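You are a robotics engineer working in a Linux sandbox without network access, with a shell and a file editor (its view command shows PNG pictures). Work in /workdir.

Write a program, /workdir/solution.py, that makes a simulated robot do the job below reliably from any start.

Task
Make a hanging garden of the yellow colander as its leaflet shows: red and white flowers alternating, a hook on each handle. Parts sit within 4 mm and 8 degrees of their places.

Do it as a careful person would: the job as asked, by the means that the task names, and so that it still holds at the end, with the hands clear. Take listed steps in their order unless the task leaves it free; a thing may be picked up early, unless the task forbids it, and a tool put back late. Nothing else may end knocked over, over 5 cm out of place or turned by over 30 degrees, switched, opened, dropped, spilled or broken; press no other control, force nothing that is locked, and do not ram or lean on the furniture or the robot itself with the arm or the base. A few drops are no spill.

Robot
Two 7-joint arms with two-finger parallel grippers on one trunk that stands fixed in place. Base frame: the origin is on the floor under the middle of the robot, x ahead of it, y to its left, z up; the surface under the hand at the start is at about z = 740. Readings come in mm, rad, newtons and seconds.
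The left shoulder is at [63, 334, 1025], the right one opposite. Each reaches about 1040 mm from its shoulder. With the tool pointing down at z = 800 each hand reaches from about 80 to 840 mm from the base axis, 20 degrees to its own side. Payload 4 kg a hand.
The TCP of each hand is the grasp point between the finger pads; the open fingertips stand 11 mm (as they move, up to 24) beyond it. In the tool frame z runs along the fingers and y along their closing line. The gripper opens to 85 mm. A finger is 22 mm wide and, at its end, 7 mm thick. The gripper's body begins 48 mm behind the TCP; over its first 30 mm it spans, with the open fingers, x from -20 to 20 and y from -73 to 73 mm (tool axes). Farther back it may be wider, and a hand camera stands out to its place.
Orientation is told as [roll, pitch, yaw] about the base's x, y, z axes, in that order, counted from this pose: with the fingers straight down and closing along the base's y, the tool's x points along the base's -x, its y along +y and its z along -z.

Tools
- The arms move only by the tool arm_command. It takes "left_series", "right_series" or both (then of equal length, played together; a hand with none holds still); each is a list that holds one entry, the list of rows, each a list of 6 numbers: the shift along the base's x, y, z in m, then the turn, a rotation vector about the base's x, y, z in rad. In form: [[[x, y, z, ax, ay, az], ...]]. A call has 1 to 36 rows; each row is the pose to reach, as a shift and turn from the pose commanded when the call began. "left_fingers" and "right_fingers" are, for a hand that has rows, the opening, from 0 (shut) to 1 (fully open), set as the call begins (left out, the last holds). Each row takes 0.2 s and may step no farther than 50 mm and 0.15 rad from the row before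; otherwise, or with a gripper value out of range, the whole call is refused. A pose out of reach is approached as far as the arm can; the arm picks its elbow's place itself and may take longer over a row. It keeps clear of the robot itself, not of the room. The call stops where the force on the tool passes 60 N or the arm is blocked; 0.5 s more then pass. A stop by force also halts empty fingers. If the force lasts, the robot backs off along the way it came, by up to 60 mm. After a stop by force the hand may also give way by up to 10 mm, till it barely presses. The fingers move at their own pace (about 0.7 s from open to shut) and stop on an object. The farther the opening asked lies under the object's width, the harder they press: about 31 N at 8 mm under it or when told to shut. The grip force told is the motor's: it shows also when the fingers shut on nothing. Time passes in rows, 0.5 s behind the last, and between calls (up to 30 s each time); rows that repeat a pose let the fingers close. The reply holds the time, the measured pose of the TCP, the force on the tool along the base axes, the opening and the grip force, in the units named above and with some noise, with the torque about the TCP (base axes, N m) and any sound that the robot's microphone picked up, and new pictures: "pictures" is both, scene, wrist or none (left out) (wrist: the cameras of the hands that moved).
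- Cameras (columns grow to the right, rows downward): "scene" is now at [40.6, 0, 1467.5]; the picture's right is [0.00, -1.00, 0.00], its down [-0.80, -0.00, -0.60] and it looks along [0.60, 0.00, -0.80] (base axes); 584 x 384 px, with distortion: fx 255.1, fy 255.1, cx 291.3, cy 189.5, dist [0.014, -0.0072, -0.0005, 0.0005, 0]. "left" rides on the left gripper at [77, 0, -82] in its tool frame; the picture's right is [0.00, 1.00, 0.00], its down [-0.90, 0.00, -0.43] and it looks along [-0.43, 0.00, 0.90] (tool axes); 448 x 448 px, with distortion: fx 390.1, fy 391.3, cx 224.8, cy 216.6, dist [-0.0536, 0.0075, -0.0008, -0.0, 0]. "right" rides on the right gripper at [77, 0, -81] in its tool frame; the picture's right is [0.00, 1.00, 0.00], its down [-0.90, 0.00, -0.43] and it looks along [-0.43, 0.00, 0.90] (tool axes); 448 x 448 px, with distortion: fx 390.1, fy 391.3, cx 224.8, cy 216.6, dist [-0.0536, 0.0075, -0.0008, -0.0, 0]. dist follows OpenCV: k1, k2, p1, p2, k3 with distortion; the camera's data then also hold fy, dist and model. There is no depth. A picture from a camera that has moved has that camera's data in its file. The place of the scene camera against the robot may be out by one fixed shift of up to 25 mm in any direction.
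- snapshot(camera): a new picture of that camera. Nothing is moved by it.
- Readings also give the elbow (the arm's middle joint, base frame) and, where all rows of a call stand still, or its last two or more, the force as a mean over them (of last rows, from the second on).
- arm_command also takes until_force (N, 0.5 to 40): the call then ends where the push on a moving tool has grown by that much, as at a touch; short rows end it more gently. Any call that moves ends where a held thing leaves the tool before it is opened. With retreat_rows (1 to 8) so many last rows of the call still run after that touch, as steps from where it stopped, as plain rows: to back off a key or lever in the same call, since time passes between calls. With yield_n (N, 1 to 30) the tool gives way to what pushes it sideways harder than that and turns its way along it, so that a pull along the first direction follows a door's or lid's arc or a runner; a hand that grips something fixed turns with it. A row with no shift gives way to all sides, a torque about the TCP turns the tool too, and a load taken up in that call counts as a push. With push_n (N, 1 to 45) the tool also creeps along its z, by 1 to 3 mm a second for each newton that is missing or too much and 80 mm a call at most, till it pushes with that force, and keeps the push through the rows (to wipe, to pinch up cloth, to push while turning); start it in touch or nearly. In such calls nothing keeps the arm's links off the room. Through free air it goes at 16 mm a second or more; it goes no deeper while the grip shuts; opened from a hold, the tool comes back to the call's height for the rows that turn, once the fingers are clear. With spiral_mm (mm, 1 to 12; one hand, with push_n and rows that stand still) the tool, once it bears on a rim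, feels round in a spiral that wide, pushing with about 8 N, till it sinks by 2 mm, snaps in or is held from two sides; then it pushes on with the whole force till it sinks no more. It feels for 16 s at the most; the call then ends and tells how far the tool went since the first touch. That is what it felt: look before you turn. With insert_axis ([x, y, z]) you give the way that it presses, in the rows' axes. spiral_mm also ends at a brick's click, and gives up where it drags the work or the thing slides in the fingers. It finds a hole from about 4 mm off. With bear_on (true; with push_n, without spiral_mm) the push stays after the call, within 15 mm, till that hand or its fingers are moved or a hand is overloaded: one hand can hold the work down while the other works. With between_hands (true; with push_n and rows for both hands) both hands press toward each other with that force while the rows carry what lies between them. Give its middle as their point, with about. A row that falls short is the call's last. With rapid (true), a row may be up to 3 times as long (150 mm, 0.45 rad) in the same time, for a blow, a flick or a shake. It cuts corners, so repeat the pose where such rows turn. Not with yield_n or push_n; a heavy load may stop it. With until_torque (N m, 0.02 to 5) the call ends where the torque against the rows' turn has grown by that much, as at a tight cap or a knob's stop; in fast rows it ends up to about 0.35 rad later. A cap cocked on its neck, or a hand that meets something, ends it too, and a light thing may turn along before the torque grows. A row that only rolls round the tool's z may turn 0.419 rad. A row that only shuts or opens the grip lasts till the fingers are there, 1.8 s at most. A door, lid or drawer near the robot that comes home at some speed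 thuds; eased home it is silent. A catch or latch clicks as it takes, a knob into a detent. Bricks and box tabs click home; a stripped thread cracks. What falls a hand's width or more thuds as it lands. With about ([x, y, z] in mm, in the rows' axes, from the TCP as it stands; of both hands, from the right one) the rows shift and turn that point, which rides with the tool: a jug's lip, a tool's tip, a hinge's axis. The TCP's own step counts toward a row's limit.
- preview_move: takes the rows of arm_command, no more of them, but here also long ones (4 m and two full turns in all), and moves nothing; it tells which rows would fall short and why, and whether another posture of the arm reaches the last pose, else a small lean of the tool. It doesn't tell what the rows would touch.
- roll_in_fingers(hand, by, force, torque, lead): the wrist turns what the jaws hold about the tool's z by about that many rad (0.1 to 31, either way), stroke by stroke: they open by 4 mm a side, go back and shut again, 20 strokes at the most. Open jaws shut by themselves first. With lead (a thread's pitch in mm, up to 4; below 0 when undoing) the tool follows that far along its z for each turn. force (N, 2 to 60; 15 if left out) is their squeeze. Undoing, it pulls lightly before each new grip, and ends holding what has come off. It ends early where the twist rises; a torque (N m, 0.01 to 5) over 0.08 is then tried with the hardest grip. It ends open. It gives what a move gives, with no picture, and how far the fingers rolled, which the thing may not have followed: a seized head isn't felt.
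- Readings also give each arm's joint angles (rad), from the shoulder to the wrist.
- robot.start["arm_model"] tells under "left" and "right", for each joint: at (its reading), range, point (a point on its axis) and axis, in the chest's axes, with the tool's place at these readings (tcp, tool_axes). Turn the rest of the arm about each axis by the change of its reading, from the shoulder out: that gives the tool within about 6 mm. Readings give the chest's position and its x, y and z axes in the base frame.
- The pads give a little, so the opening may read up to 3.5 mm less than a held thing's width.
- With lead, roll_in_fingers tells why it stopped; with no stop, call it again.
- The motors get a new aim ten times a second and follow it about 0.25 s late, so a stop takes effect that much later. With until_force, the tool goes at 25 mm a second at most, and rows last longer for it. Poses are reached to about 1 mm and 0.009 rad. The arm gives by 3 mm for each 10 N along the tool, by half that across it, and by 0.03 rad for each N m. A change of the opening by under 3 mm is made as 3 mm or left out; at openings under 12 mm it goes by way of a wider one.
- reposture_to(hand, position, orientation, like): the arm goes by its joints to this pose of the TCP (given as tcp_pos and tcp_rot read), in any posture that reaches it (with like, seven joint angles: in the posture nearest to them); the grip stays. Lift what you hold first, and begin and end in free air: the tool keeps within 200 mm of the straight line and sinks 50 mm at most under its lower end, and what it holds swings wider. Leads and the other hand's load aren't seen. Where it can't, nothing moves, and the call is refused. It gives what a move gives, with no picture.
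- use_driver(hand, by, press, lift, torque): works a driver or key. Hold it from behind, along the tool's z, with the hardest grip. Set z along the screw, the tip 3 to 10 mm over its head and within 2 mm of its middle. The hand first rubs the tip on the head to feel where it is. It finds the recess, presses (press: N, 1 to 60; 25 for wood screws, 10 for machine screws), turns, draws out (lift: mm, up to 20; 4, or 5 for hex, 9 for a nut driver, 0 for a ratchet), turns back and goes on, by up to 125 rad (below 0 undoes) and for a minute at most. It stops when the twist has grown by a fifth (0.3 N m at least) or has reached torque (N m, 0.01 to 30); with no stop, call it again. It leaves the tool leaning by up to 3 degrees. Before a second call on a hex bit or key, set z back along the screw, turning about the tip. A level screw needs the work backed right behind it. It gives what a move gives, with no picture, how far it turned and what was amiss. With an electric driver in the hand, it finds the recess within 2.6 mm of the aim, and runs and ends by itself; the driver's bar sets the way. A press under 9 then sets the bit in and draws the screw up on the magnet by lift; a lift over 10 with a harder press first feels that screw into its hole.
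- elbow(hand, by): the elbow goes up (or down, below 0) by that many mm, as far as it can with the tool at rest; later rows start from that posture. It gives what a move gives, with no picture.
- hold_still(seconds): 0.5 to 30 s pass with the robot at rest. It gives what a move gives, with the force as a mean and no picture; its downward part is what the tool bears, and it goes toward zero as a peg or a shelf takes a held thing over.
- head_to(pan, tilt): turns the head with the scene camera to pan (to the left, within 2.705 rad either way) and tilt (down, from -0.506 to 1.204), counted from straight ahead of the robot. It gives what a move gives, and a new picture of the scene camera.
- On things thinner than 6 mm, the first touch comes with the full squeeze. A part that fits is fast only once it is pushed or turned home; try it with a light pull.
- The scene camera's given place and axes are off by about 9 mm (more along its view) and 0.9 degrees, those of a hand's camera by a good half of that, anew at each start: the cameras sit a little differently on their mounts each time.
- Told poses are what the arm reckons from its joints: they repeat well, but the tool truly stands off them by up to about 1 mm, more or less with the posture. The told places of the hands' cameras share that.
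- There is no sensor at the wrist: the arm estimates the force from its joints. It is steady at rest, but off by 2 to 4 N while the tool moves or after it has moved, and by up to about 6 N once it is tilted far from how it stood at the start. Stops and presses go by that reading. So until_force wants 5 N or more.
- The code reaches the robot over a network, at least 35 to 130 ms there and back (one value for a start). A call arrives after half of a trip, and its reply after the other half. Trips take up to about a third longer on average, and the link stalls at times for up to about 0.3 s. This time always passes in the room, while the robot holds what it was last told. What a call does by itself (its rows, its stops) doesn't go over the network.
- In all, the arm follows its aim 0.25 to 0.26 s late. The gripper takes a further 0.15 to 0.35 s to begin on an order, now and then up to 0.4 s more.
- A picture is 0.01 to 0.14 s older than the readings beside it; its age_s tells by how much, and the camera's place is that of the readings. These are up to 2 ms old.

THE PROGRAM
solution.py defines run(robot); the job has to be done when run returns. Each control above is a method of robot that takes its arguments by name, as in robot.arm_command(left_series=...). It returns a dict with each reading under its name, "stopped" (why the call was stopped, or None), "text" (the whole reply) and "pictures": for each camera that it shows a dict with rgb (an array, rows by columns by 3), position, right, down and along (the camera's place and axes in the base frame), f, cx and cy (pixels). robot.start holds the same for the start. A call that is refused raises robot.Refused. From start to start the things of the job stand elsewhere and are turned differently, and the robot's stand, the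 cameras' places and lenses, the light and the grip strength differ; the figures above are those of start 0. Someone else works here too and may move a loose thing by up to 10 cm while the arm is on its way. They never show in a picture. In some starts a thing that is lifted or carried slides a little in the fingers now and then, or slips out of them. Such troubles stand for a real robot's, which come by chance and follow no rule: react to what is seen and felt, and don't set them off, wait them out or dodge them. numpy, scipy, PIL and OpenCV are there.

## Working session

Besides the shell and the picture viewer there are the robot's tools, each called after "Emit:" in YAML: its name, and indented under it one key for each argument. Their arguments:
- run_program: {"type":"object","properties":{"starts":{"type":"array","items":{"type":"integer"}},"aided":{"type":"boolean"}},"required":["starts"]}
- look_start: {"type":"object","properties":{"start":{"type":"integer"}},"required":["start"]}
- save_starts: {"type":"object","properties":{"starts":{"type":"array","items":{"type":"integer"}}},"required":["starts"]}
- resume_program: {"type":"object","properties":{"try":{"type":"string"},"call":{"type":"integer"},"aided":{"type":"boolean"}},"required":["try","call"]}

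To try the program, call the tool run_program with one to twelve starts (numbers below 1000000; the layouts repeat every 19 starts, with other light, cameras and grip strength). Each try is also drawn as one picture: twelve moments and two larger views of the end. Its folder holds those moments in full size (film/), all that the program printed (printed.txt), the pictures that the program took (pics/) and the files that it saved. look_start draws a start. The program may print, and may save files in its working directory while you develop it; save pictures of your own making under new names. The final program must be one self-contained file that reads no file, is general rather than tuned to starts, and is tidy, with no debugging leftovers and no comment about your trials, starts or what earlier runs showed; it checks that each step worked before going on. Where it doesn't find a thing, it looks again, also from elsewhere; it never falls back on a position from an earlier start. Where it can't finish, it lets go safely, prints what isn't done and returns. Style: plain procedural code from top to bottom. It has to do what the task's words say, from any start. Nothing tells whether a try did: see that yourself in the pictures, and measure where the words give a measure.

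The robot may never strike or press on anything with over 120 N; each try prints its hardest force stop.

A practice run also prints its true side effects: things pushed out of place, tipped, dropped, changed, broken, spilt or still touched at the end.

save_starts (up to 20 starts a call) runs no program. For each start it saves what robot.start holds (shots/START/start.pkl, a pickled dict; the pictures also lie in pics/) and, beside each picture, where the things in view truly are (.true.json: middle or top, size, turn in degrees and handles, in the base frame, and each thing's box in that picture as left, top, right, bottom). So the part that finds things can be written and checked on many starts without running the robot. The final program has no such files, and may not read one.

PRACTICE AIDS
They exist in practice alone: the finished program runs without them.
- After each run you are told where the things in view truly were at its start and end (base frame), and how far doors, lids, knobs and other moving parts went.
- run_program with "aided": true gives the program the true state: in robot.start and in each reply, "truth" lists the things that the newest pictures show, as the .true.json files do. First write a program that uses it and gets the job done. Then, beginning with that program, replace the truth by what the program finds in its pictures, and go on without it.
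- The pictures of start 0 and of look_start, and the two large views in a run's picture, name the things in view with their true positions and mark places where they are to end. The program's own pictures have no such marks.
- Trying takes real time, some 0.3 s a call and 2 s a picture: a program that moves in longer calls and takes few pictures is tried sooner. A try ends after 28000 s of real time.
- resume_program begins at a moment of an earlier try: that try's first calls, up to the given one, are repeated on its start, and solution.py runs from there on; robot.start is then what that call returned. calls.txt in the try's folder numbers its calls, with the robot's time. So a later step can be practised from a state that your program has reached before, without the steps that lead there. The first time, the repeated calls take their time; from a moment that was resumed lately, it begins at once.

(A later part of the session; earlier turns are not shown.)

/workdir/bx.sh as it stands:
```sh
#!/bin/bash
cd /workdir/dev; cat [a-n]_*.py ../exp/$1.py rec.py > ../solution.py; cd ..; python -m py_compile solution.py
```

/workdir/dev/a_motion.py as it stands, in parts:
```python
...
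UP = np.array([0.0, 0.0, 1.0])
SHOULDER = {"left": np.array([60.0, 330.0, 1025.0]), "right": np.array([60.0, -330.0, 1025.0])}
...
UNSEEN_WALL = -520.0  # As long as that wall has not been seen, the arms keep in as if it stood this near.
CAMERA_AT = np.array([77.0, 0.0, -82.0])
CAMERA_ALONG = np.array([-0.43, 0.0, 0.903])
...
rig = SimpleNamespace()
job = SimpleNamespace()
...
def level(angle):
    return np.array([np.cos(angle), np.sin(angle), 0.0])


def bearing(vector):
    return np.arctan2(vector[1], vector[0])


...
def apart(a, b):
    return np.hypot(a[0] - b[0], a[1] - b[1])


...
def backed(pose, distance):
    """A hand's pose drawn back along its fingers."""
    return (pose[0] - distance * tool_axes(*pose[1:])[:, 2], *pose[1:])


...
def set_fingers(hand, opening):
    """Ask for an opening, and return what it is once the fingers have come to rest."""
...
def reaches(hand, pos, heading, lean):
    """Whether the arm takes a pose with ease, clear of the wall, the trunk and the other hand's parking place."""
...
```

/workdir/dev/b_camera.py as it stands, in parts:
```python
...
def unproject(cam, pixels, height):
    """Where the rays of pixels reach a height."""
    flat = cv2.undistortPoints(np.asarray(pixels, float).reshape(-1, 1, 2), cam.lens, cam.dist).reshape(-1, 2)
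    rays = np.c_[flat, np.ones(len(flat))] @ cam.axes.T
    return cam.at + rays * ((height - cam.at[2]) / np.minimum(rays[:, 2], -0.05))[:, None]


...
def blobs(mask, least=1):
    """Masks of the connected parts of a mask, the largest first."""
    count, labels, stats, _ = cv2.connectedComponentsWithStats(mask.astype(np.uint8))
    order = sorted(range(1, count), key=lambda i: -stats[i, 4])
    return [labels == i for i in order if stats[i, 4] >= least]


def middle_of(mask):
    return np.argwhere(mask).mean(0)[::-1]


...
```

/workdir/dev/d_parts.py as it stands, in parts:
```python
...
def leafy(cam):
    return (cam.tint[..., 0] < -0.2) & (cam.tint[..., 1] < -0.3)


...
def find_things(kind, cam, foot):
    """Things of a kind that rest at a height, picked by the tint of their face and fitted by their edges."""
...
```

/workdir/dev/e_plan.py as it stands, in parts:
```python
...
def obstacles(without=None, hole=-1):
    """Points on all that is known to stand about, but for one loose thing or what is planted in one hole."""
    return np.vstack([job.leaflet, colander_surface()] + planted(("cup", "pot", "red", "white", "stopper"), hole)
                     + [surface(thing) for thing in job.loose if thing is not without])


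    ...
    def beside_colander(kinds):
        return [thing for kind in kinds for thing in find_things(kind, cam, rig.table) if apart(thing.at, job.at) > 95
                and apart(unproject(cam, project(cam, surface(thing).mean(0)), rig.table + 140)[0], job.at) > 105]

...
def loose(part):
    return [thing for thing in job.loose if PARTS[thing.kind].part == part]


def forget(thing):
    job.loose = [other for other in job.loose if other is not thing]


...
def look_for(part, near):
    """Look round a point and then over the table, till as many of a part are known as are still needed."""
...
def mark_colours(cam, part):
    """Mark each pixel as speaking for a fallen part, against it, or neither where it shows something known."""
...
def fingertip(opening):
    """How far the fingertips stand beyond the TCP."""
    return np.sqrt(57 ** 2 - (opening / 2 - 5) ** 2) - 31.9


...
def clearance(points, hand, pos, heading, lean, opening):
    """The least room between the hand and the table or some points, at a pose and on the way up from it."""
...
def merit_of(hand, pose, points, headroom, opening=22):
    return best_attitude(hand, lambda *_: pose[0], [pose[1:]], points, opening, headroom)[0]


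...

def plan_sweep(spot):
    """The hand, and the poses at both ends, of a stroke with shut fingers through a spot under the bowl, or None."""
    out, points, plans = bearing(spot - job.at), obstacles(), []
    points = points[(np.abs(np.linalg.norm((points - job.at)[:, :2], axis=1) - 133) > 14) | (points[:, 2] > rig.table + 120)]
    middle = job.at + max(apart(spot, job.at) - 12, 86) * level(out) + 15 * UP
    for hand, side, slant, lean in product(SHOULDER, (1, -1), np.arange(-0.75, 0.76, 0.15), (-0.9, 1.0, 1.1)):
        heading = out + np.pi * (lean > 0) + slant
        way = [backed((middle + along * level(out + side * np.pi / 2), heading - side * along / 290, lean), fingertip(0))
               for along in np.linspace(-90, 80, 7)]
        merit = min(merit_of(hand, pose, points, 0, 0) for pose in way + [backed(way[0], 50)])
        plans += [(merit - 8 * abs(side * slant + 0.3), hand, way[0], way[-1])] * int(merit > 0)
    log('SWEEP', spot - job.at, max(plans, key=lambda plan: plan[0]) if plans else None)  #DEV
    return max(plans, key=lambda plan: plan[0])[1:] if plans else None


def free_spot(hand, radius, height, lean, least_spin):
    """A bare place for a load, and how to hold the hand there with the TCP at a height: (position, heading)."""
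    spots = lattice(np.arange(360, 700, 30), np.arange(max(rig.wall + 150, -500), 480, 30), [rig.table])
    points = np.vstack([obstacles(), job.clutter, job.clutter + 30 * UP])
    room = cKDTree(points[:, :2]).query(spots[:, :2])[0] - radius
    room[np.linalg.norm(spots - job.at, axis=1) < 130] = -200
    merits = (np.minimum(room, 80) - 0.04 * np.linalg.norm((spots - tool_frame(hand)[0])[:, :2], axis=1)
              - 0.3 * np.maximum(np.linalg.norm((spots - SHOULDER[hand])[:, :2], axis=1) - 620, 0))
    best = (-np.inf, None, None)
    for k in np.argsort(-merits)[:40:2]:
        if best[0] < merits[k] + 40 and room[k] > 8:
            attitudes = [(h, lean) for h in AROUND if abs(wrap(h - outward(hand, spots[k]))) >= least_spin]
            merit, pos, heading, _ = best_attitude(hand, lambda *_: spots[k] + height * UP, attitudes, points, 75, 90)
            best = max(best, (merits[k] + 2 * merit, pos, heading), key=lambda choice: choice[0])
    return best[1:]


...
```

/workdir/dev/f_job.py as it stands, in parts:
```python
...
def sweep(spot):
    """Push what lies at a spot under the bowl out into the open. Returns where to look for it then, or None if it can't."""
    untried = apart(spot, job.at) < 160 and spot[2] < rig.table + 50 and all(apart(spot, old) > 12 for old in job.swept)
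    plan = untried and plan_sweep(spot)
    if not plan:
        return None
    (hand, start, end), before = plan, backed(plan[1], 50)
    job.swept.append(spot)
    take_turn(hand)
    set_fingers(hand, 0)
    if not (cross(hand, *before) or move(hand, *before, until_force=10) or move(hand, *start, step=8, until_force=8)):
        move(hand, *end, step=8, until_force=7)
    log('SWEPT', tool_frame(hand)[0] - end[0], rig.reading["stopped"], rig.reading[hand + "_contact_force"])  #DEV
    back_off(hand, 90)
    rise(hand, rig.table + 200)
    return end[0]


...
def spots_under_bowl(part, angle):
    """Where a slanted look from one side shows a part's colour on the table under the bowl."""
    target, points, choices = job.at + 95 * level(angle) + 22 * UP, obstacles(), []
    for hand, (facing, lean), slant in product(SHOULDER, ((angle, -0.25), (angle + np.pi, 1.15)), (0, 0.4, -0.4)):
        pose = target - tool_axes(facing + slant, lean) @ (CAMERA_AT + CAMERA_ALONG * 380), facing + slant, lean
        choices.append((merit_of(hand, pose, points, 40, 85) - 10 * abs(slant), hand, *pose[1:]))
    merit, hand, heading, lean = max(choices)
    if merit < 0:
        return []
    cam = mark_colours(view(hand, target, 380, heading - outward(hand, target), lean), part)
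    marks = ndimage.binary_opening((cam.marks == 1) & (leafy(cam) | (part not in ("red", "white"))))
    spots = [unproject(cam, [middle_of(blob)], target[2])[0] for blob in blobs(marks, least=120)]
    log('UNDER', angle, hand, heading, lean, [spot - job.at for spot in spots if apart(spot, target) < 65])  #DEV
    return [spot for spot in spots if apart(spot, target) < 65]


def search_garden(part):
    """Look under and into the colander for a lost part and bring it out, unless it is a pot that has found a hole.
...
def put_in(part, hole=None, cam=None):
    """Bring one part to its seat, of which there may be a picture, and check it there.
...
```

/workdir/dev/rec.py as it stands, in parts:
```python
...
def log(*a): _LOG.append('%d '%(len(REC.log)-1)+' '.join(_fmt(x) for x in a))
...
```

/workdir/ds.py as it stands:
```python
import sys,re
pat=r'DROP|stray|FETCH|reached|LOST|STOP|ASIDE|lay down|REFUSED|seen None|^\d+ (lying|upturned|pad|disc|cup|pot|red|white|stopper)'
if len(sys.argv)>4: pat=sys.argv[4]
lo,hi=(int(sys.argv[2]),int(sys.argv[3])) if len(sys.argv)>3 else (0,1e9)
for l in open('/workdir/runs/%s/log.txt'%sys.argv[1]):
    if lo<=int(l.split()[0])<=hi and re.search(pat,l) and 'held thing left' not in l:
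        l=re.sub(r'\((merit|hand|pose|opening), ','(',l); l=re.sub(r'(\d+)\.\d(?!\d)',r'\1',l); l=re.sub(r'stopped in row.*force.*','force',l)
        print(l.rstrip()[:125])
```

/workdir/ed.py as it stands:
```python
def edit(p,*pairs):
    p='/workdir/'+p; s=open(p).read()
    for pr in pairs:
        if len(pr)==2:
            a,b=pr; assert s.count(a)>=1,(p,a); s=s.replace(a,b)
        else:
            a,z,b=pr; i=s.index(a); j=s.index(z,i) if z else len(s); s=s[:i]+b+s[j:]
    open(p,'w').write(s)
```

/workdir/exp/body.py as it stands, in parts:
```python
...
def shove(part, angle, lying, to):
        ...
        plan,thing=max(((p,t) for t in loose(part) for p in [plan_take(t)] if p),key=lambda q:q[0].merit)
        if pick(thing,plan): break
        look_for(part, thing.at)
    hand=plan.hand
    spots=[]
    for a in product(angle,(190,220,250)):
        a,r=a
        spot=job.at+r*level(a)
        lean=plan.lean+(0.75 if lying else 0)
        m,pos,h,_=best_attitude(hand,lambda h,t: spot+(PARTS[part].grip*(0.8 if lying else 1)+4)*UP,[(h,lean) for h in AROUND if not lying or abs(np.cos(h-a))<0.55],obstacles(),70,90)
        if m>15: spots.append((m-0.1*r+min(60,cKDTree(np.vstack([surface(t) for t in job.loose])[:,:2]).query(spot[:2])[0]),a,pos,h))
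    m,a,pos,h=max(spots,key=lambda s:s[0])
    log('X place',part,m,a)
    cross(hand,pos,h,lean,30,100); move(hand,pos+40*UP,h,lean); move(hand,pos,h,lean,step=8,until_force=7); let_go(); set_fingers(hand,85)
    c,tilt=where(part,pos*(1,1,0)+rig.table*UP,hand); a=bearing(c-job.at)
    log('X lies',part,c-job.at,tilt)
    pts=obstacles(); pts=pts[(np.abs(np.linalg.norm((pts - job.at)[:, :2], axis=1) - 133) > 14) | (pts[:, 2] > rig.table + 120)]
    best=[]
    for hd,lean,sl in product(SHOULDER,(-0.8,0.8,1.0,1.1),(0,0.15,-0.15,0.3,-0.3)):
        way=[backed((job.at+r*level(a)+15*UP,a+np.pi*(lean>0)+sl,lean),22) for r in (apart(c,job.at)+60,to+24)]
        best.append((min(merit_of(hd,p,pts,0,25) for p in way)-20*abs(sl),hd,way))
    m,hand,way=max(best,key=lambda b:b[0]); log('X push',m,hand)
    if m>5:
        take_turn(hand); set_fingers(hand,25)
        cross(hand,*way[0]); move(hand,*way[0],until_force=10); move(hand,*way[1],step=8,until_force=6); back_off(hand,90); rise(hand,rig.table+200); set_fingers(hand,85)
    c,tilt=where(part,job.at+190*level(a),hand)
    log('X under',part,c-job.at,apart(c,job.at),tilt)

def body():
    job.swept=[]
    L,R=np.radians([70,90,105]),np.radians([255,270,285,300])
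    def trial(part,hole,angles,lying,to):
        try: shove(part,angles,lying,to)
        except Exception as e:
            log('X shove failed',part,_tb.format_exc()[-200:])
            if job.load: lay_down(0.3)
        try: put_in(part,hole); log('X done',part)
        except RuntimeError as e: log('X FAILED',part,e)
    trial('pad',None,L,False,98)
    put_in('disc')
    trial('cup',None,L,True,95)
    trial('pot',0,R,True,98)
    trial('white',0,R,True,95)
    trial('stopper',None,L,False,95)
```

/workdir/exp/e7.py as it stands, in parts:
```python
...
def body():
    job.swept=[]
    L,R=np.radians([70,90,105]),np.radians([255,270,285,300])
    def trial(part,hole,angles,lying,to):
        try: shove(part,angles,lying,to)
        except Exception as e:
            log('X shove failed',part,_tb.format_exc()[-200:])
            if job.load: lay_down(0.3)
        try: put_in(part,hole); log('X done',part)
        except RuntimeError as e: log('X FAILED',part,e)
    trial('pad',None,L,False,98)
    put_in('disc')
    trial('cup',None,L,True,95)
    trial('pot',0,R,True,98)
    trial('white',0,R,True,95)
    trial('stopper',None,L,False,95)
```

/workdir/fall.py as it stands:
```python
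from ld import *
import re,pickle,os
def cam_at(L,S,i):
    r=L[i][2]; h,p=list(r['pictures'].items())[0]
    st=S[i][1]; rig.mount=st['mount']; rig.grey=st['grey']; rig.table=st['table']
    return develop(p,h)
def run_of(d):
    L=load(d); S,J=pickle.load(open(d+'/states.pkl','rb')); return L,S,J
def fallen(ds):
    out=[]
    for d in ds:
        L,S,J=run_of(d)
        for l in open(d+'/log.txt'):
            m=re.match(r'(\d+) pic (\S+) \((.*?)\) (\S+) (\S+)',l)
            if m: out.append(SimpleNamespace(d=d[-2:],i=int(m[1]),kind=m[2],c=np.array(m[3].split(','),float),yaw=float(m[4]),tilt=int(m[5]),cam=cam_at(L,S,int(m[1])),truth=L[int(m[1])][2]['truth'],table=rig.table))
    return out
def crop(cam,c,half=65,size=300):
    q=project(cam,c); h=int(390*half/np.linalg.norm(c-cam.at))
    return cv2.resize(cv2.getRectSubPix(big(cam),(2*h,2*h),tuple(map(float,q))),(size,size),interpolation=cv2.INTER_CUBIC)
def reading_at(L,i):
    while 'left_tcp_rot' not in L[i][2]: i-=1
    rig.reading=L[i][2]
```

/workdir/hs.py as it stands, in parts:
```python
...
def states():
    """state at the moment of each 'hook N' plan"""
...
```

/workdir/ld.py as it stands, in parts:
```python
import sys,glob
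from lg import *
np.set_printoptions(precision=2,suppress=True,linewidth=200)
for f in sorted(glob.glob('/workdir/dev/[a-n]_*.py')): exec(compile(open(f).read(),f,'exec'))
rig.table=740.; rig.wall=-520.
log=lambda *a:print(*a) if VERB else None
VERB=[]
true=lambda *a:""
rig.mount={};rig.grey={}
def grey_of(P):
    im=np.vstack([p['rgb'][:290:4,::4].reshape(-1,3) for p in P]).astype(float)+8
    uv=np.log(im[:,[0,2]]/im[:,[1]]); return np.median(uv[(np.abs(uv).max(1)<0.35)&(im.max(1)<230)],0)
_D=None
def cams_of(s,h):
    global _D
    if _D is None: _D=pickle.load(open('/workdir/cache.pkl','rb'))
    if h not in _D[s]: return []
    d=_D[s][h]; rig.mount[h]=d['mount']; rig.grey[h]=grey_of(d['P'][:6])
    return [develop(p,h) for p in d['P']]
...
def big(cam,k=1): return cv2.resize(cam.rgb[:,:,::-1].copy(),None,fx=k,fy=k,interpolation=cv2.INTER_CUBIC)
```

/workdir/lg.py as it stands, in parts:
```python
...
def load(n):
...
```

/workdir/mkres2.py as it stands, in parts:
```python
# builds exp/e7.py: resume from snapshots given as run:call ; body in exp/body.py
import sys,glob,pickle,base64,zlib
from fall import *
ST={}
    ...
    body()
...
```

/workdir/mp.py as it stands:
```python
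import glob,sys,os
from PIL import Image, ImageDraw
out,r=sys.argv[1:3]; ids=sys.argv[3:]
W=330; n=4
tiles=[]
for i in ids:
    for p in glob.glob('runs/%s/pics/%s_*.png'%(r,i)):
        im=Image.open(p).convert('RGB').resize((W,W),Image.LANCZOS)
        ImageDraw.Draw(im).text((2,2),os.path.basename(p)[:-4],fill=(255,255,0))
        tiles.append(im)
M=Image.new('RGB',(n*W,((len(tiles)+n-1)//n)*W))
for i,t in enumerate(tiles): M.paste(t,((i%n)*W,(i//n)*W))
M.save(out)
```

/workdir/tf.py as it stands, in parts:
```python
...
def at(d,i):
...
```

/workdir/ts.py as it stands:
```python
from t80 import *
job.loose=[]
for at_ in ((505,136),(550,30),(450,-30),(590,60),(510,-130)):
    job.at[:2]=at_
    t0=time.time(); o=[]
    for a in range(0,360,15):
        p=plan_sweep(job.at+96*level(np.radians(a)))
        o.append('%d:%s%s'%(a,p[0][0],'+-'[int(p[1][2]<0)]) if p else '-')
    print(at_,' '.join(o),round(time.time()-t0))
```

Emit:
resume_program:
  try: "046_start64"
  call: 83
  aided: true

```text
start 64: the program ran to its end; ended at 1834 s after 779 calls; force stops 0; side effects: none; picture: runs/056_start64/film.png
truly, at the start (base frame, mm): yellow colander middle [547.0, 55.0, 805.0], turned -93.0 degrees; cork pot disc middle [490.0, 434.0, 751.0], turned -114.0 degrees; clay watering cup middle [768.0, 336.0, 780.0], turned 55.0 degrees; round drain pad middle [819.0, 502.0, 750.0], turned -61.0 degrees; white flower plug middle [565.0, -351.0, 788.0], turned 18.0 degrees; red flower plug middle [388.0, -291.0, 788.0], turned -176.0 degrees; little clay pot middle [372.0, -155.0, 767.0], turned 156.0 degrees; white flower plug middle [665.0, -511.0, 788.0], turned -90.0 degrees; little clay pot middle [740.0, 22.0, 767.0], turned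 65.0 degrees; red flower plug middle [627.0, -256.0, 788.0], turned -140.0 degrees; little clay pot middle [822.0, -319.0, 767.0], turned 43.0 degrees; large steel hook middle [731.0, -266.0, 770.0], turned -104.0 degrees; little clay pot middle [613.0, -162.0, 767.0], turned 91.0 degrees; red flower plug middle [407.0, -452.0, 788.0], turned 122.0 degrees; little clay pot middle [738.0, -147.0, 767.0], turned -103.0 degrees; little clay pot middle [528.0, -175.0, 767.0], turned 152.0 degrees
truly, at the end (base frame, mm): yellow colander middle [547.0, 54.0, 805.0], turned -93.0 degrees; blue cup stopper middle [548.0, 54.0, 893.0], turned 46.0 degrees; cork pot disc middle [548.0, 54.0, 875.0], turned -153.0 degrees; clay watering cup middle [637.0, 41.0, 762.0], turned -13.0 degrees; round drain pad middle [548.0, 54.0, 782.0], turned -117.0 degrees; white flower plug middle [514.0, 122.0, 882.0], turned 65.0 degrees; red flower plug middle [388.0, -291.0, 788.0], turned -176.0 degrees; little clay pot middle [372.0, -155.0, 767.0], turned 156.0 degrees; white flower plug middle [665.0, -511.0, 788.0], turned -90.0 degrees; little clay pot middle [740.0, 22.0, 767.0], turned 65.0 degrees; red flower plug middle [627.0, -256.0, 788.0], turned -140.0 degrees; little clay pot middle [822.0, -319.0, 767.0], turned 43.0 degrees; little clay pot middle [613.0, -162.0, 767.0], turned 91.0 degrees; red flower plug middle [407.0, -452.0, 788.0], turned 122.0 degrees; little clay pot middle [514.0, 122.0, 857.0], turned -13.0 degrees; little clay pot middle [562.0, -204.0, 763.0], turned 91.0 degrees
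```

```bash
cd /workdir && cp final_051.py solution.py; python ds.py 056_start64 0 999 'X |UNDER.*\(\[|SWE|near|DROP|stray|FETCH|reached|LOST|STOP|ASIDE|lay down|seen None|^\d+ (lying|red|white|pad|disc|cup|pot|stopper)' | head -80
```

```text
28 X place pad 63.94 1.83
41 X lies pad [-51 212 10] 0
41 X push 21.60 left
55 X under pad [-45 184 10] 190.29 0
57 pad None [502 237] left [340 330] 0.45 0.45 23.40 38.13 276.80
82 X done pad
102 disc None [490 433] left [10 331] 0.30 0.30 25.87 51.43 350.40
143 X place cup 63.20 1.22
156 X lies cup [63 118 22] 85
156 X push 23.29 left
170 X under cup [41 75 22] 86.29 85
230 UNDER 1.05 left 1.45 -0.25 ([59 70 22], [17 92 22])
230 SWEEP [59 70 22] (-0.86, left, ([548 190 770], 0.71, -0.90), ([669 87 770], 1.30, -0.90))
237 SWEPT [-0 0 -0] None (0.70, 3.40, -1.70)
344   stray cup [154 -111 248] 136.63 -41.44 -11.46 0.00 C[-65 98 -226] tilt 85
344 X FAILED cup no cup was found within reach
360 X place pot 42.37 4.71
373 X lies pot [65 -216 27] 0
373 X push -inf left
378 X under pot [65 -216 27] 226.04 0
387 pot 0 [737 -144] right [20 110] 0.30 0.30 25.84 49.18 1057.20
413 X done pot
427 X shove failed white ~~~~^^^^^^^^^^^^^^^^^^^^^^Traceback (most recent call last):
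  File "/workdir/ds.py", line 6, in <module>
    if lo<=int(l.split()[0])<=hi and re.search(pat,l) and 'held thing left' not in l:
           ~~~^^^^^^^^^^^^^^
ValueError: invalid literal for int() with base 10: 'File'
```

```bash
cd /workdir && sed -i 's/    if lo<=int/    if l[:1].isdigit() and lo<=int/' ds.py && python ds.py 056_start64 427 999 'X |UNDER.*\(\[|SWE|near|DROP|stray|FETCH|reached|LOST|STOP|ASIDE|lay down|seen None|^\d+ (lying|red|white|pad|disc|cup|pot|stopper)' | head -50; python ds.py 056_start64 171 345 'UNDER' ; cat > tu.py <<'EOF'
from fall import *
import sys
def under_cams(d):
    L,S,J=run_of('runs/'+d); out=[]
    for l in open('runs/%s/log.txt'%d):
        m=re.match(r'(\d+) UNDER (\S+)',l)
        if m:
            i=int(m[1]); vars(job).update(J); vars(job).update(S[i][0]); vars(rig).update(S[i][1])
            yield i,float(m[2]),cam_at(L,S,i),L[i][2].get('truth')
if __name__=='__main__':
    ims=[]
    for i,a,cam,T in under_cams(sys.argv[1]):
        if i not in map(int,sys.argv[3:]): continue
        mark_colours(cam,sys.argv[2]); m=((cam.marks+0.7)/1.7*255).astype(np.uint8)
        ims.append(np.vstack([big(cam)[100:340,60:390],np.dstack([m]*3)[100:340,60:390]]))
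    cv2.imwrite('/tmp/a.png',np.hstack(ims))
EOF
```

```text
427 X shove failed white ~~~~^^^^^^^^^^^^^^^^^^^^^^
427   lay down [570 -370 819] 6.11 0.30
467 white 0 [574 -372] right [350 50] 0.30 0.30 25.82 51.25 1191.70
495 X done white
512 X place stopper 63.94 1.83
524 X lies stopper [-49 211 17] 0
524 X push 18.59 left
538 X under stopper [-23 99 17] 102.25 0
602 UNDER 2.09 left 2.09 -0.25 ([-30 110 22])
602 SWEEP [-30 110 22] (4.98, left, ([600 194 770], 2.00, -0.90), ([447 150 770], 1.41, -0.90))
609 SWEPT [-0 0 0] None (1.00, 2.30, -1.20)
685 UNDER 2.09 left 2.09 -0.25 ([-67 80 22])
685 SWEEP [-67 80 22] (7.79, right, ([412 85 770], 1.96, -0.90), ([534 187 770], 2.54, -0.90))
696 SWEPT [0 0 0] None (-1.80, -2.20, -2.20)
721 ASIDE None 0 False
721 FETCH stopper ((-39.28), (left), (([584 194 763], 4.36, 1.20)), (72.00), (width, 62.13))
727   reached [-0 -0 -0] None
730   lay down [630 290 763] 0.00 1.20
745 stopper None [639 290] left [0 330] 0.30 0.30 25.86 51.45 1782.10
776 X done stopper
230 UNDER 1.05 left 1.45 -0.25 ([59 70 22], [17 92 22])
308 UNDER 1.05 left 1.45 -0.25 ()
312 UNDER 2.09 left 2.09 -0.25 ()
319 UNDER 3.14 right 3.14 -0.25 ()
325 UNDER 4.19 right 4.19 -0.25 ()
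329 UNDER 5.24 right 4.84 -0.25 ()
```

```bash
cd /workdir && python - <<'EOF'
from ed import edit
edit('dev/e_plan.py',('def plan_sweep(spot):','def free_spot(','''def plan_sweep(spot):
    """The hand and both end poses of a stroke with shut fingers, off the bowl's foot and through a spot, or None."""
    points, plans = obstacles(), []
    points = points[(np.abs(np.linalg.norm((points - job.at)[:, :2], axis=1) - 133) > 14) | (points[:, 2] > rig.table + 120)]
    for hand, side, length, slant, lean in product(SHOULDER, (1, -1), (140, 100), np.arange(-0.75, 0.8, 0.15), (-0.9, 1.05)):
        out = bearing(spot - job.at) - 0.4 * side
        deepest = job.at + max(0.9 * apart(spot, job.at) - 22, 80) * level(out) + 15 * UP
        way = [backed((deepest + along * level(out + side * np.pi / 2), out + np.pi * (lean > 0) + slant - side * along / 290,
                       lean), fingertip(0)) for along in np.linspace(-50, length, 8)]
        merit = min(merit_of(hand, pose, points, 0, 0) for pose in way + [backed(way[0], 65)])
        plans += [(merit - 12 * abs(side * slant + 0.3) + 0.1 * length, hand, way[0], way[-1])] * int(merit > 0)
    log('SWEEP', spot - job.at, max(plans, key=lambda plan: plan[0]) if plans else None)  #DEV
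    return max(plans, key=lambda plan: plan[0])[1:] if plans else None


'''))
edit('dev/f_job.py',('backed(plan[1], 50)','backed(plan[1], 65)'))
EOF
python ts.py
cat > tu2.py <<'EOF'
from tu import *
for d in ('054_start80','056_start64'):
    for i,a,cam,T in under_cams(d):
        target=job.at+95*level(a)+22*UP; o=[]
        for part in ('pad','cup','pot','red','stopper'):
            mark_colours(cam,part)
            marks = ndimage.binary_opening((cam.marks == 1) & (leafy(cam) | (part not in ("red", "white"))))
            for blob in blobs(marks, least=120):
                s=unproject(cam, [middle_of(blob)], target[2])[0]
                if apart(s,target)<65: o.append((part,int(blob.sum()),(s-job.at)[:2].round().astype(int).tolist()))
        if o: print(d,i,a,o)
EOF
python tu2.py; python tu.py 056_start64 cup 230 308 312 329
```

```text
(505, 136) - - 30:l- 45:l+ 60:l+ 75:l+ 90:l+ 105:l- 120:l- 135:l- - - - - 210:l- - 240:l- 255:r+ 270:r+ 285:r+ 300:r+ 315:r+ 330:r+ - 17
(550, 30) - - - 45:l+ 60:l+ 75:l+ 90:l+ 105:l+ 120:l- 135:l- 150:r- - - - - - 240:r- 255:r- 270:r+ 285:r+ 300:r+ 315:r+ 330:r+ - 17
(450, -30) - - 30:l+ 45:l+ 60:l+ 75:l+ 90:l+ 105:l- 120:l- 135:r- - - - - - - - - - 285:r+ 300:r+ - 330:r+ - 15
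(590, 60) - - - 45:l+ 60:l+ 75:l+ 90:l+ 105:l+ 120:l+ 135:l- 150:r+ - - - - - 240:r+ 255:r+ 270:r+ 285:r+ 300:r+ 315:r+ - - 18
(510, -130) - - 30:l- 45:l+ 60:l+ 75:l+ 90:r+ 105:r+ 120:r- 135:r+ 150:r- - - - - - - - - - - - - - 14Traceback (most recent call last):
  File "/workdir/tu2.py", line 6, in <module>
    mark_colours(cam,part)
    ~~~~~~~~~~~~^^^^^^^^^^
  File "/workdir/dev/e_plan.py", line 141, in mark_colours
    known = silhouettes(cam, [cloud[cloud[:, 2] > rig.table + 125] for cloud in planted(alike)], 7)
  File "/workdir/dev/e_plan.py", line 81, in silhouettes
    cv2.fillConvexPoly(known, cv2.convexHull(project(cam, points).astype(np.int32)), 1)
    ~~~~~~~~~~~~~~~~~~^^^^^^^^^^^^^^^^^^^^^^^^^^^^^^^^^^^^^^^^^^^^^^^^^^^^^^^^^^^^^^^^^
cv2.error: OpenCV(4.12.0) /io/opencv/modules/imgproc/src/drawing.cpp:2404: error: (-215:Assertion failed) points.checkVector(2, CV_32S) >= 0 in function 'fillConvexPoly'
```

View /tmp/a.png

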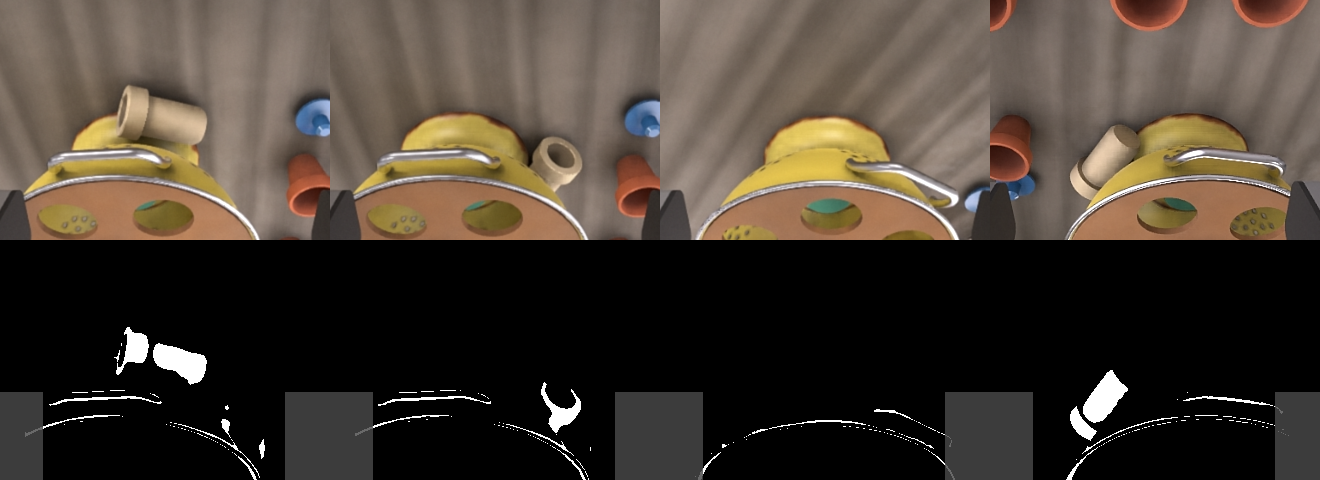

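```bash
cd /workdir && sed -i "s/            mark_colours(cam,part)/            if part=='pad' and ('pad',None) in job.done: continue\n            mark_colours(cam,part)/; s/<65/<75/" tu2.py && python tu2.py && python - <<'EOF'
from ed import edit
edit('dev/f_job.py',('apart(spot, target) < 65','apart(spot, target) < 75'))
s=open('exp/body.py').read()
s=s.replace("trial('pot',0,R,True,98)","trial('pot',0,np.r_[L,R],True,98)").replace("trial('white',0,R,True,95)","trial('white',0,np.r_[L,R],True,95)")
s=s.replace("(0.75 if lying else 0)","(0.9 if lying else 0)").replace("+15*UP,a+np.pi","+13*UP,a+np.pi").replace("set_fingers(hand,25)","set_fingers(hand,34 if part=='pad' else 25)")
open('exp/body.py','w').write(s)
EOF
python mkres2.py 052_start80:83 046_start64:83; ./bx.sh e7
```

```text
054_start80 23 4.19 [('red', 414, [-3, -89])]
056_start64 230 1.05 [('cup', 1333, [59, 70]), ('cup', 715, [17, 93])]
056_start64 598 1.05 [('stopper', 1397, [-19, 111])]
056_start64 602 2.09 [('stopper', 1391, [-30, 110])]
056_start64 685 2.09 [('stopper', 1289, [-67, 81])]
[165.7, 169.2]
```

Emit:
resume_program:
  try: "052_start80"
  call: 83
  aided: true

```text
start 80: the program ran to its end; ended at 881 s after 395 calls; force stops 0; side effects: none; picture: runs/057_start80/film.png
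truly, at the start (base frame, mm): yellow colander middle [503.0, 137.0, 805.0], turned -179.0 degrees; blue cup stopper middle [867.0, 507.0, 756.0], turned 99.0 degrees; cork pot disc middle [482.0, 464.0, 751.0], turned 138.0 degrees; clay watering cup middle [895.0, 424.0, 780.0], turned 180.0 degrees; round drain pad middle [737.0, 363.0, 750.0], turned -17.0 degrees; white flower plug middle [725.0, -354.0, 788.0], turned -50.0 degrees; red flower plug middle [557.0, -187.0, 788.0], turned -177.0 degrees; little clay pot middle [433.0, -306.0, 767.0], turned -142.0 degrees; white flower plug middle [537.0, -299.0, 788.0], turned -84.0 degrees; little clay pot middle [526.0, -416.0, 767.0], turned -167.0 degrees; red flower plug middle [676.0, -83.0, 788.0], turned -119.0 degrees; little clay pot middle [644.0, -219.0, 767.0], turned -94.0 degrees; large steel hook middle [758.0, -135.0, 770.0], turned -95.0 degrees; little clay pot middle [716.0, 44.0, 767.0], turned 17.0 degrees; red flower plug middle [872.0, -149.0, 788.0], turned 175.0 degrees; little clay pot middle [620.0, -320.0, 767.0], turned 151.0 degrees
truly, at the end (base frame, mm): yellow colander middle [503.0, 137.0, 805.0], turned -179.0 degrees; blue cup stopper middle [502.0, 137.0, 911.0], turned 88.0 degrees; cork pot disc middle [502.0, 136.0, 875.0], turned -179.0 degrees; clay watering cup middle [503.0, 137.0, 864.0], turned -146.0 degrees; round drain pad middle [509.0, 244.0, 750.0], turned -26.0 degrees; white flower plug middle [423.0, -158.0, 788.0], turned -19.0 degrees; red flower plug middle [557.0, -187.0, 788.0], turned -177.0 degrees; little clay pot middle [433.0, -306.0, 767.0], turned -142.0 degrees; white flower plug middle [568.0, 176.0, 882.0], turned -33.0 degrees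; little clay pot middle [526.0, -416.0, 767.0], turned -167.0 degrees; red flower plug middle [676.0, -83.0, 788.0], turned -119.0 degrees; little clay pot middle [519.0, 404.0, 763.0], turned -63.0 degrees; little clay pot middle [568.0, 176.0, 857.0], turned 88.0 degrees; red flower plug middle [872.0, -149.0, 788.0], turned 175.0 degrees; little clay pot middle [620.0, -320.0, 767.0], turned 151.0 degrees; little clay pot middle [535.0, -76.0, 767.0], turned -98.0 degrees
```

```bash
cd /workdir && cp final_051.py solution.py; python ds.py 057_start80 0 999 'X |UNDER.*\(\[|SWE|near|DROP|stray|FETCH|reached|LOST|STOP|ASIDE|lay down|seen None|^\d+ (lying|red|white|pad|disc|cup|pot|stopper)' | head -80
```

```text
17 X place pad 63.90 1.83
29 X lies pad [-51 210 15] 11
29 X push 22.09 left
43 X under pad [10 105 15] 106.00 10
71 ASIDE None 0 False
71 FETCH pad ((-62.45), (left), (([517 274 765], 4.54, 0.80)), (85.00), (width, 59.27))
76   reached [0 0 -0] None
81   lay down [660 470 765] 0.17 0.80
84   LOST pad 44.80
95 ASIDE None 0 False
95 FETCH pad None
95 SWEEP [7 107 11] None
95 X FAILED pad a pad lies out of reach
95 disc None [465 354] left [0 -3] 0.30 0.30 25.88 50.74 353.20
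136 X shove failed cup ~~~~^^^^^^^^^^^^^^^^^^^^^^
136   lay down [660 440 822] 0.17 0.30
152 lying cup None [709 433] left [5 0] -0.15 1.33 25.84 19.36 465.00
164   lay down [660 440 811] 0.17 1.33
176 cup None [668 439] left [10 340] 0.30 0.30 25.99 51.46 526.90
202 X done cup
218 X place pot 60.01 1.57
232 X lies pot [16 267 23] 76
232 X push -15.35 left
238 X under pot [16 267 23] 268.07 76
240 pot 0 [718 43] left [320 30] 0.30 0.30 25.43 49.39 632.60
265 X done pot
282 X shove failed white ~~~~^^^^^^^^^^^^^^^^^^^^^^
282   lay down [420 -160 819] 0.52 0.30
308 white 0 [539 -299] right [0 50] 0.30 0.30 25.87 51.30 746.30
334 X done white
350 X place stopper 66.01 1.83
363 X lies stopper [-42 179 17] 0
363 X push -19.90 left
365 X under stopper [-42 179 17] 184.77 0
367 stopper None [461 315] left [310 340] 0.30 0.30 22.88 48.35 836.10
392 X done stopper
```

```bash
cd /workdir && cat > ts3.py <<'EOF'
from tf import *
L,S,i=at('057_start80',95)
print(i,job.at,job.yaw,[(t.kind,t.at.round()) for t in job.loose if t.at[1]>100],job.failures,job.swept,rig.wall)
VERB.append(1)
spot=job.at+(7,107,11)
plan_sweep(spot)
for t in loose('pad'): forget(t)
plan_sweep(spot)
points=obstacles(); points = points[(np.abs(np.linalg.norm((points - job.at)[:, :2], axis=1) - 133) > 14) | (points[:, 2] > rig.table + 120)]
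for side,slant,lean in product((1,-1),(-0.3,0,0.3),(-0.9,1.05)):
    out = bearing(spot - job.at) - 0.4 * side
    deepest = job.at + 80 * level(out) + 15 * UP
    way = [backed((deepest + along * level(out + side * np.pi / 2), out + np.pi * (lean > 0) + slant - side * along / 290,lean), fingertip(0)) for along in np.linspace(-50, 100, 8)]
    way=[backed(way[0],65)]+way
    print(side,slant,lean,''.join('01'[int(reaches('left',*p))] for p in way),[round(clearance(points,'left',*p,0)) for p in way],min(round(clearance(job.clutter,'left',*p,0)) for p in way),round(min(merit_of('left',p,points,0,0) for p in way),1) if all(reaches('left',*p) for p in way) else '')
EOF
python ts3.py; python mp.py /tmp/a.png 057_start80 $(ls runs/057_start80/pics | grep png | sed -n '6,17p' | cut -d_ -f1); python ds.py 057_start80 44 95 '.' | cut -c1-150
```

```text
95 [503.24 136.54 739.8 ] 0.024899237301680734 [('block', array([188., 254., 740.])), ('cup', array([896., 424., 740.])), ('stopper', array([868., 506., 740.])), ('disc', array([464., 353., 740.]))] [] [] -520.0
SWEEP [  7. 107.  11.] None
SWEEP [  7. 107.  11.] None
1 -0.3 -0.9 111111111 [40, 10, 10, 10, 5, 0, 0, 0, 0] 10 -21.9
1 -0.3 1.05 011111110 [19, 21, 18, 14, 8, 3, 0, 0, 0] 27 
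1 0 -0.9 111111111 [34, 7, 9, 9, 1, 0, 0, 0, 3] 10 -22.5
1 0 1.05 111111111 [45, 13, 12, 11, 11, 3, 0, 2, 10] 27 -20.1
1 0.3 -0.9 111111111 [25, 0, 0, 0, 0, 4, 0, 5, 9] 10 -23.7
1 0.3 1.05 111111111 [37, 2, 5, 10, 11, 3, 0, 0, 0] 27 -19.9
-1 -0.3 -0.9 111111111 [25, 0, 0, 0, 0, 0, 0, 2, 8] 10 -24.1
-1 -0.3 1.05 000000000 [32, 2, 2, 0, 0, 1, 0, 0, 2] 27 
-1 0 -0.9 111111111 [35, 7, 3, 0, 0, 0, 0, 0, 0] 10 -24.9
-1 0 1.05 000000000 [28, 6, 0, 1, 1, 0, 0, 0, 3] 27 
-1 0.3 -0.9 011111100 [14, 0, 0, 0, 5, 0, 0, 0, 0] 10 
-1 0.3 1.05 011110001 [24, 0, 0, 0, 0, 0, 0, 0, 0] 23 
45   looked (left, 503.24, 136.54, -0.41, 0.44) ()
47   looked (left, 470, 150, 0, 0.44) ()
49   looked (left, 300, 200, -1.20, 0.30) ()
52   looked (left, 640, 300, -0.70, 0.44) ()
57   looked (right, 430, -70, 0, 0.44) ()
62   looked (left, 780, 170, 0, 0.50) ()
67   looked (right, 760, -70, 0, 0.50) ()
71   looked (left, 470, 480, 0, 0.44) ((pad, [515 246], 0.47))
71 ASIDE None 0 False
71 FETCH pad ((-62.45), (left), (([517 274 765], 4.54, 0.80)), (85.00), (width, 59.27))
76   reached [0 0 -0] None
79   grip 45.20 0.80
81   lay down [660 470 765] 0.17 0.80
84   held 0 14375 T[-150 -230 -243] yaw -19 tilt 10
84   LOST pad 44.80
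89   looked (left, 660.00, 470.00, 0.23, 0.44) ()
91   looked (left, 780, 470, 0, 0.55) ()
93   looked (left, 640, 300, -0.70, 0.44) ()
95   looked (left, 470, 480, 0, 0.44) ((pad, [511 243], 0.50))
95 ASIDE None 0 False
95 FETCH pad None
95 SWEEP [7 107 11] None
95 X FAILED pad a pad lies out of reach
95 disc None [465 354] left [0 -3] 0.30 0.30 25.88 50.74 353.20
```

View /tmp/a.png

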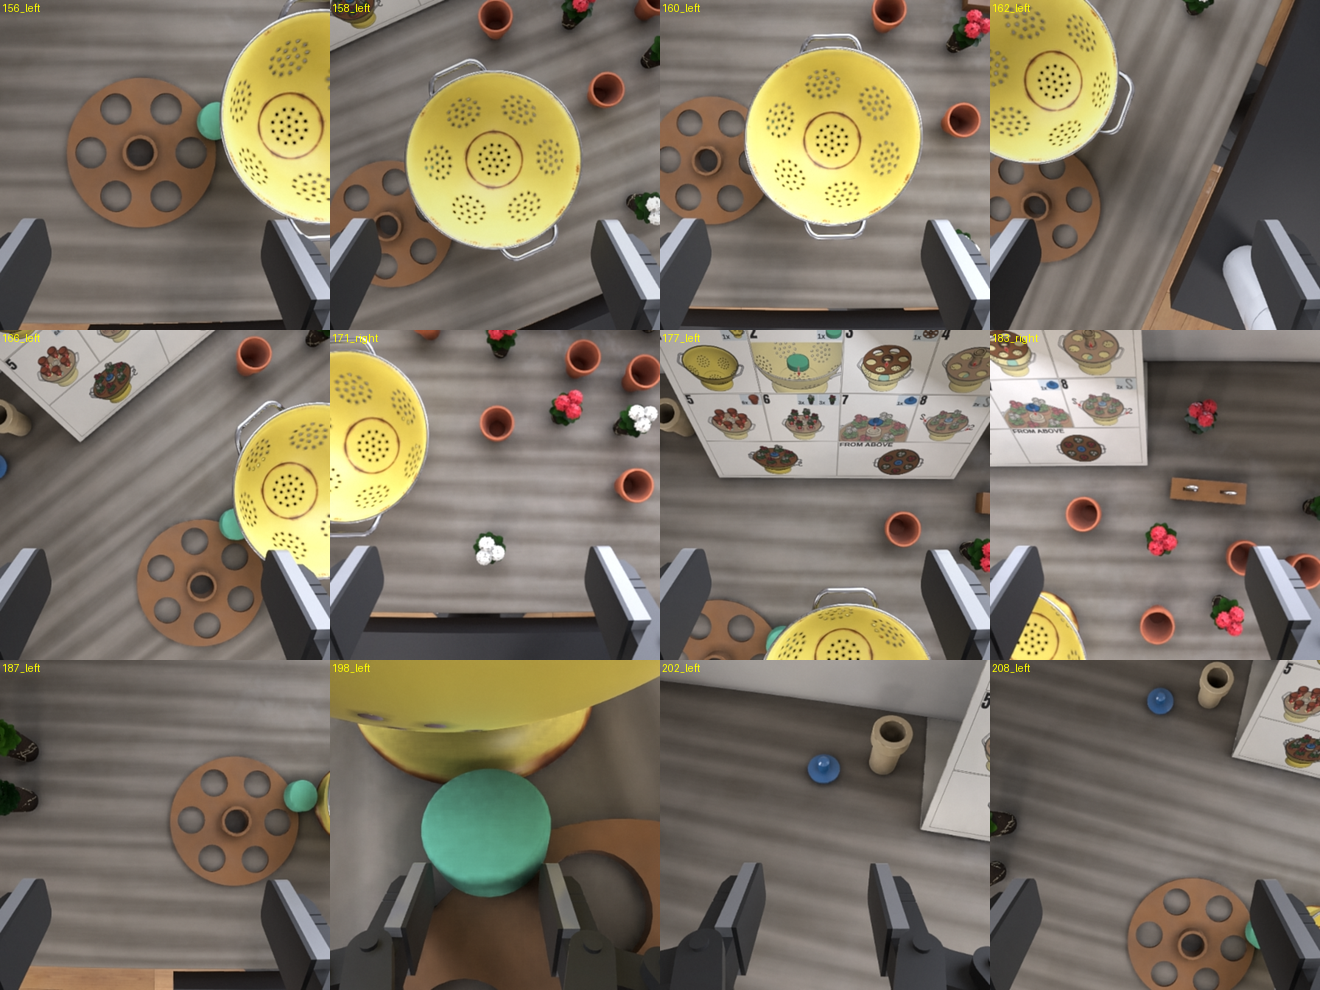

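```bash
cd /workdir && sed -n '/^def note_things/,/^def loose/p' dev/e_plan.py && python - <<'EOF'
import glob,pickle,numpy as np
from types import SimpleNamespace
n=0
for f in sorted(glob.glob('/workdir/runs/04[6-9]*/states.pkl')+glob.glob('/workdir/runs/05*/states.pkl')+glob.glob('/workdir/runs/037*/states.pkl')):
    S,J=pickle.load(open(f,'rb'))
    odd={(t.kind,int(t.at[0]),int(t.at[1])) for j,r in S.values() for t in j['loose'] if t.at[0]<300 or t.at[0]>940 or t.at[1]<r['wall']-5 and r['wall']!=-520}
    if odd: print(f.split('/')[-2],sorted(odd)[:4])
EOF
```

```text
def note_things(cam, sought=None):
    """Enter the upright things of a picture, and fallen ones of a part that is sought, as loose things. Returns them."""
    def beside_colander(kinds):
        return [thing for kind in kinds for thing in find_things(kind, cam, rig.table) if apart(thing.at, job.at) > 95
                and apart(unproject(cam, project(cam, surface(thing).mean(0)), rig.table + 140)[0], job.at) > 105]

    found = beside_colander(NEEDED)
    fallen = beside_colander([kind for kind, shape in PARTS.items() if shape.fallen and shape.part == sought])
    found += [thing for thing in fallen if all(apart(thing.at, other.at) > 36 for other in found)]
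    for thing in sorted(found, key=lambda thing: thing.score - PARTS[thing.kind].least):
        large = thing.kind in ("disc", "block")
        job.loose = [old for old in job.loose if apart(old.at, thing.at) > (76 if large and old.kind == thing.kind else 36)]
        job.loose.append(thing)
    return [thing for thing in found if any(thing is other for other in job.loose)]


def loose(part):
046_start70 [('block', 189, 364)]
056_start64 [('block', 189, 371), ('block', 189, 391)]
057_start80 [('block', 188, 254)]
```

```bash
cd /workdir && python - <<'EOF'
from ed import edit
edit('dev/e_plan.py',('''    def beside_colander(kinds):
        return [thing for kind in kinds for thing in find_things(kind, cam, rig.table) if apart(thing.at, job.at) > 95
                and apart''','''    def on_table(kinds):
        return [thing for kind in kinds for thing in find_things(kind, cam, rig.table)
                if thing.at[0] > NEAR_EDGE and apart(thing.at, job.at) > 95
                and apart'''),('beside_colander(','on_table('))
edit('dev/a_motion.py',('CAMERA_AT = ','NEAR_EDGE = 230.0  # Nearer to the robot than this, pictures show the floor and not the table.\nCAMERA_AT = '))
EOF
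cp exp/body.py exp/body_shove.py
cat > exp/body.py <<'EOF'
def body():
    job.done.append(('white',5)); job.load=None; rig.out=set(); job.swept=[]
    job.loose=[t for t in job.loose if not (t.kind=='red' and t.at[0]<700)]
    near=search_garden('red')
    log('near',near)
    look_for('red',near)
    put_in('red',2); put_in('red',4)
EOF
python mkres2.py 052_start80:454; ./bx.sh e7
```

```text
[687.6]
```

Emit:
resume_program:
  try: "051_start80"
  call: 568
  aided: true

```text
start 80: the program ran to its end; ended at 1199 s after 153 calls; force stops 0; side effects: none; picture: runs/058_start80/film.png
truly, at the start (base frame, mm): yellow colander middle [503.0, 137.0, 805.0], turned -179.0 degrees; blue cup stopper middle [867.0, 507.0, 756.0], turned 99.0 degrees; cork pot disc middle [482.0, 464.0, 751.0], turned 138.0 degrees; clay watering cup middle [895.0, 424.0, 780.0], turned 180.0 degrees; round drain pad middle [737.0, 363.0, 750.0], turned -17.0 degrees; white flower plug middle [725.0, -354.0, 788.0], turned -50.0 degrees; red flower plug middle [557.0, -187.0, 788.0], turned -177.0 degrees; little clay pot middle [433.0, -306.0, 767.0], turned -142.0 degrees; white flower plug middle [537.0, -299.0, 788.0], turned -84.0 degrees; little clay pot middle [526.0, -416.0, 767.0], turned -167.0 degrees; red flower plug middle [676.0, -83.0, 788.0], turned -119.0 degrees; little clay pot middle [644.0, -219.0, 767.0], turned -94.0 degrees; large steel hook middle [758.0, -135.0, 770.0], turned -95.0 degrees; little clay pot middle [716.0, 44.0, 767.0], turned 17.0 degrees; red flower plug middle [872.0, -149.0, 788.0], turned 175.0 degrees; little clay pot middle [620.0, -320.0, 767.0], turned 151.0 degrees
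truly, at the end (base frame, mm): yellow colander middle [503.0, 137.0, 805.0], turned -179.0 degrees; blue cup stopper middle [867.0, 507.0, 756.0], turned 99.0 degrees; cork pot disc middle [503.0, 137.0, 875.0], turned 121.0 degrees; clay watering cup middle [504.0, 137.0, 864.0], turned -170.0 degrees; white flower plug middle [503.0, 214.0, 882.0], turned -18.0 degrees; red flower plug middle [571.0, 176.0, 882.0], turned -125.0 degrees; little clay pot middle [505.0, 60.0, 857.0], turned -62.0 degrees; white flower plug middle [571.0, 100.0, 882.0], turned 16.0 degrees; little clay pot middle [438.0, 97.0, 857.0], turned -116.0 degrees; red flower plug middle [505.0, 59.0, 882.0], turned 134.0 degrees; little clay pot middle [571.0, 99.0, 857.0], turned -145.0 degrees; little clay pot middle [503.0, 215.0, 857.0], turned -26.0 degrees; red flower plug middle [436.0, 174.0, 882.0], turned 155.0 degrees; little clay pot middle [436.0, 175.0, 857.0], turned 131.0 degrees; little clay pot middle [570.0, 176.0, 857.0], turned -68.0 degrees; white flower plug middle [361.0, -177.0, 788.0], turned 138.0 degrees
```

```bash
cd /workdir && python ds.py 058_start80 0 999 'X |UNDER.*\(\[|SWE|near|DROP|stray|FETCH|reached|LOST|STOP|ASIDE|lay down|seen None|^\d+ (lying|red|white|pad|disc|cup|pot|stopper)' | head -40
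python - <<'EOF'
s=open('/workdir/exp/body_shove.py').read()
s=s[:s.index("    trial('pad'")]+"    put_in('pad'); put_in('disc')\n    trial('cup',None,L,True,95)\n    trial('stopper',None,L,False,95)\n"
s=s.replace("(0.9 if lying else 0)","(0.75 if lying else 0)").replace("+13*UP,a+np.pi","+15*UP,a+np.pi")
open('/workdir/exp/body.py','w').write(s)
EOF
python mkres2.py 052_start80:83 046_start64:83; ./bx.sh e7
```

```text
23 UNDER 4.19 left 4.19 -0.25 ([-3 -91 22])
23 SWEEP [-3 -91 22] (26.44, right, ([583 58 767], 1.76, 1.05), ([417 -1 767], 2.41, 1.05))
35 SWEPT [0 -1 0] None (0.20, 1.60, 3.10)
37 near [417 -1 767]
43 red 2 [873 -148] right [10 350] 0.45 0.45 25.91 47.98 1017.20
70 ASIDE ((kind, white), (at, [335 -63 739]), (yaw, 0.34), (score, 0.78)) 21.47 ((51.29), (take_merit, 25.85), (right), (head
84   lay down [360 -179 820] 1.05 0.30
95 lying red 4 [381 -26] right [173 0] -0.35 1.03 21.47 15.59 1098.50
109   lay down [480 -89 790] 1.75 1.03
122 red 4 [480 -83] right [30 80] 0.30 0.30 25.98 49.89 1156.20
[165.7, 169.2]
```

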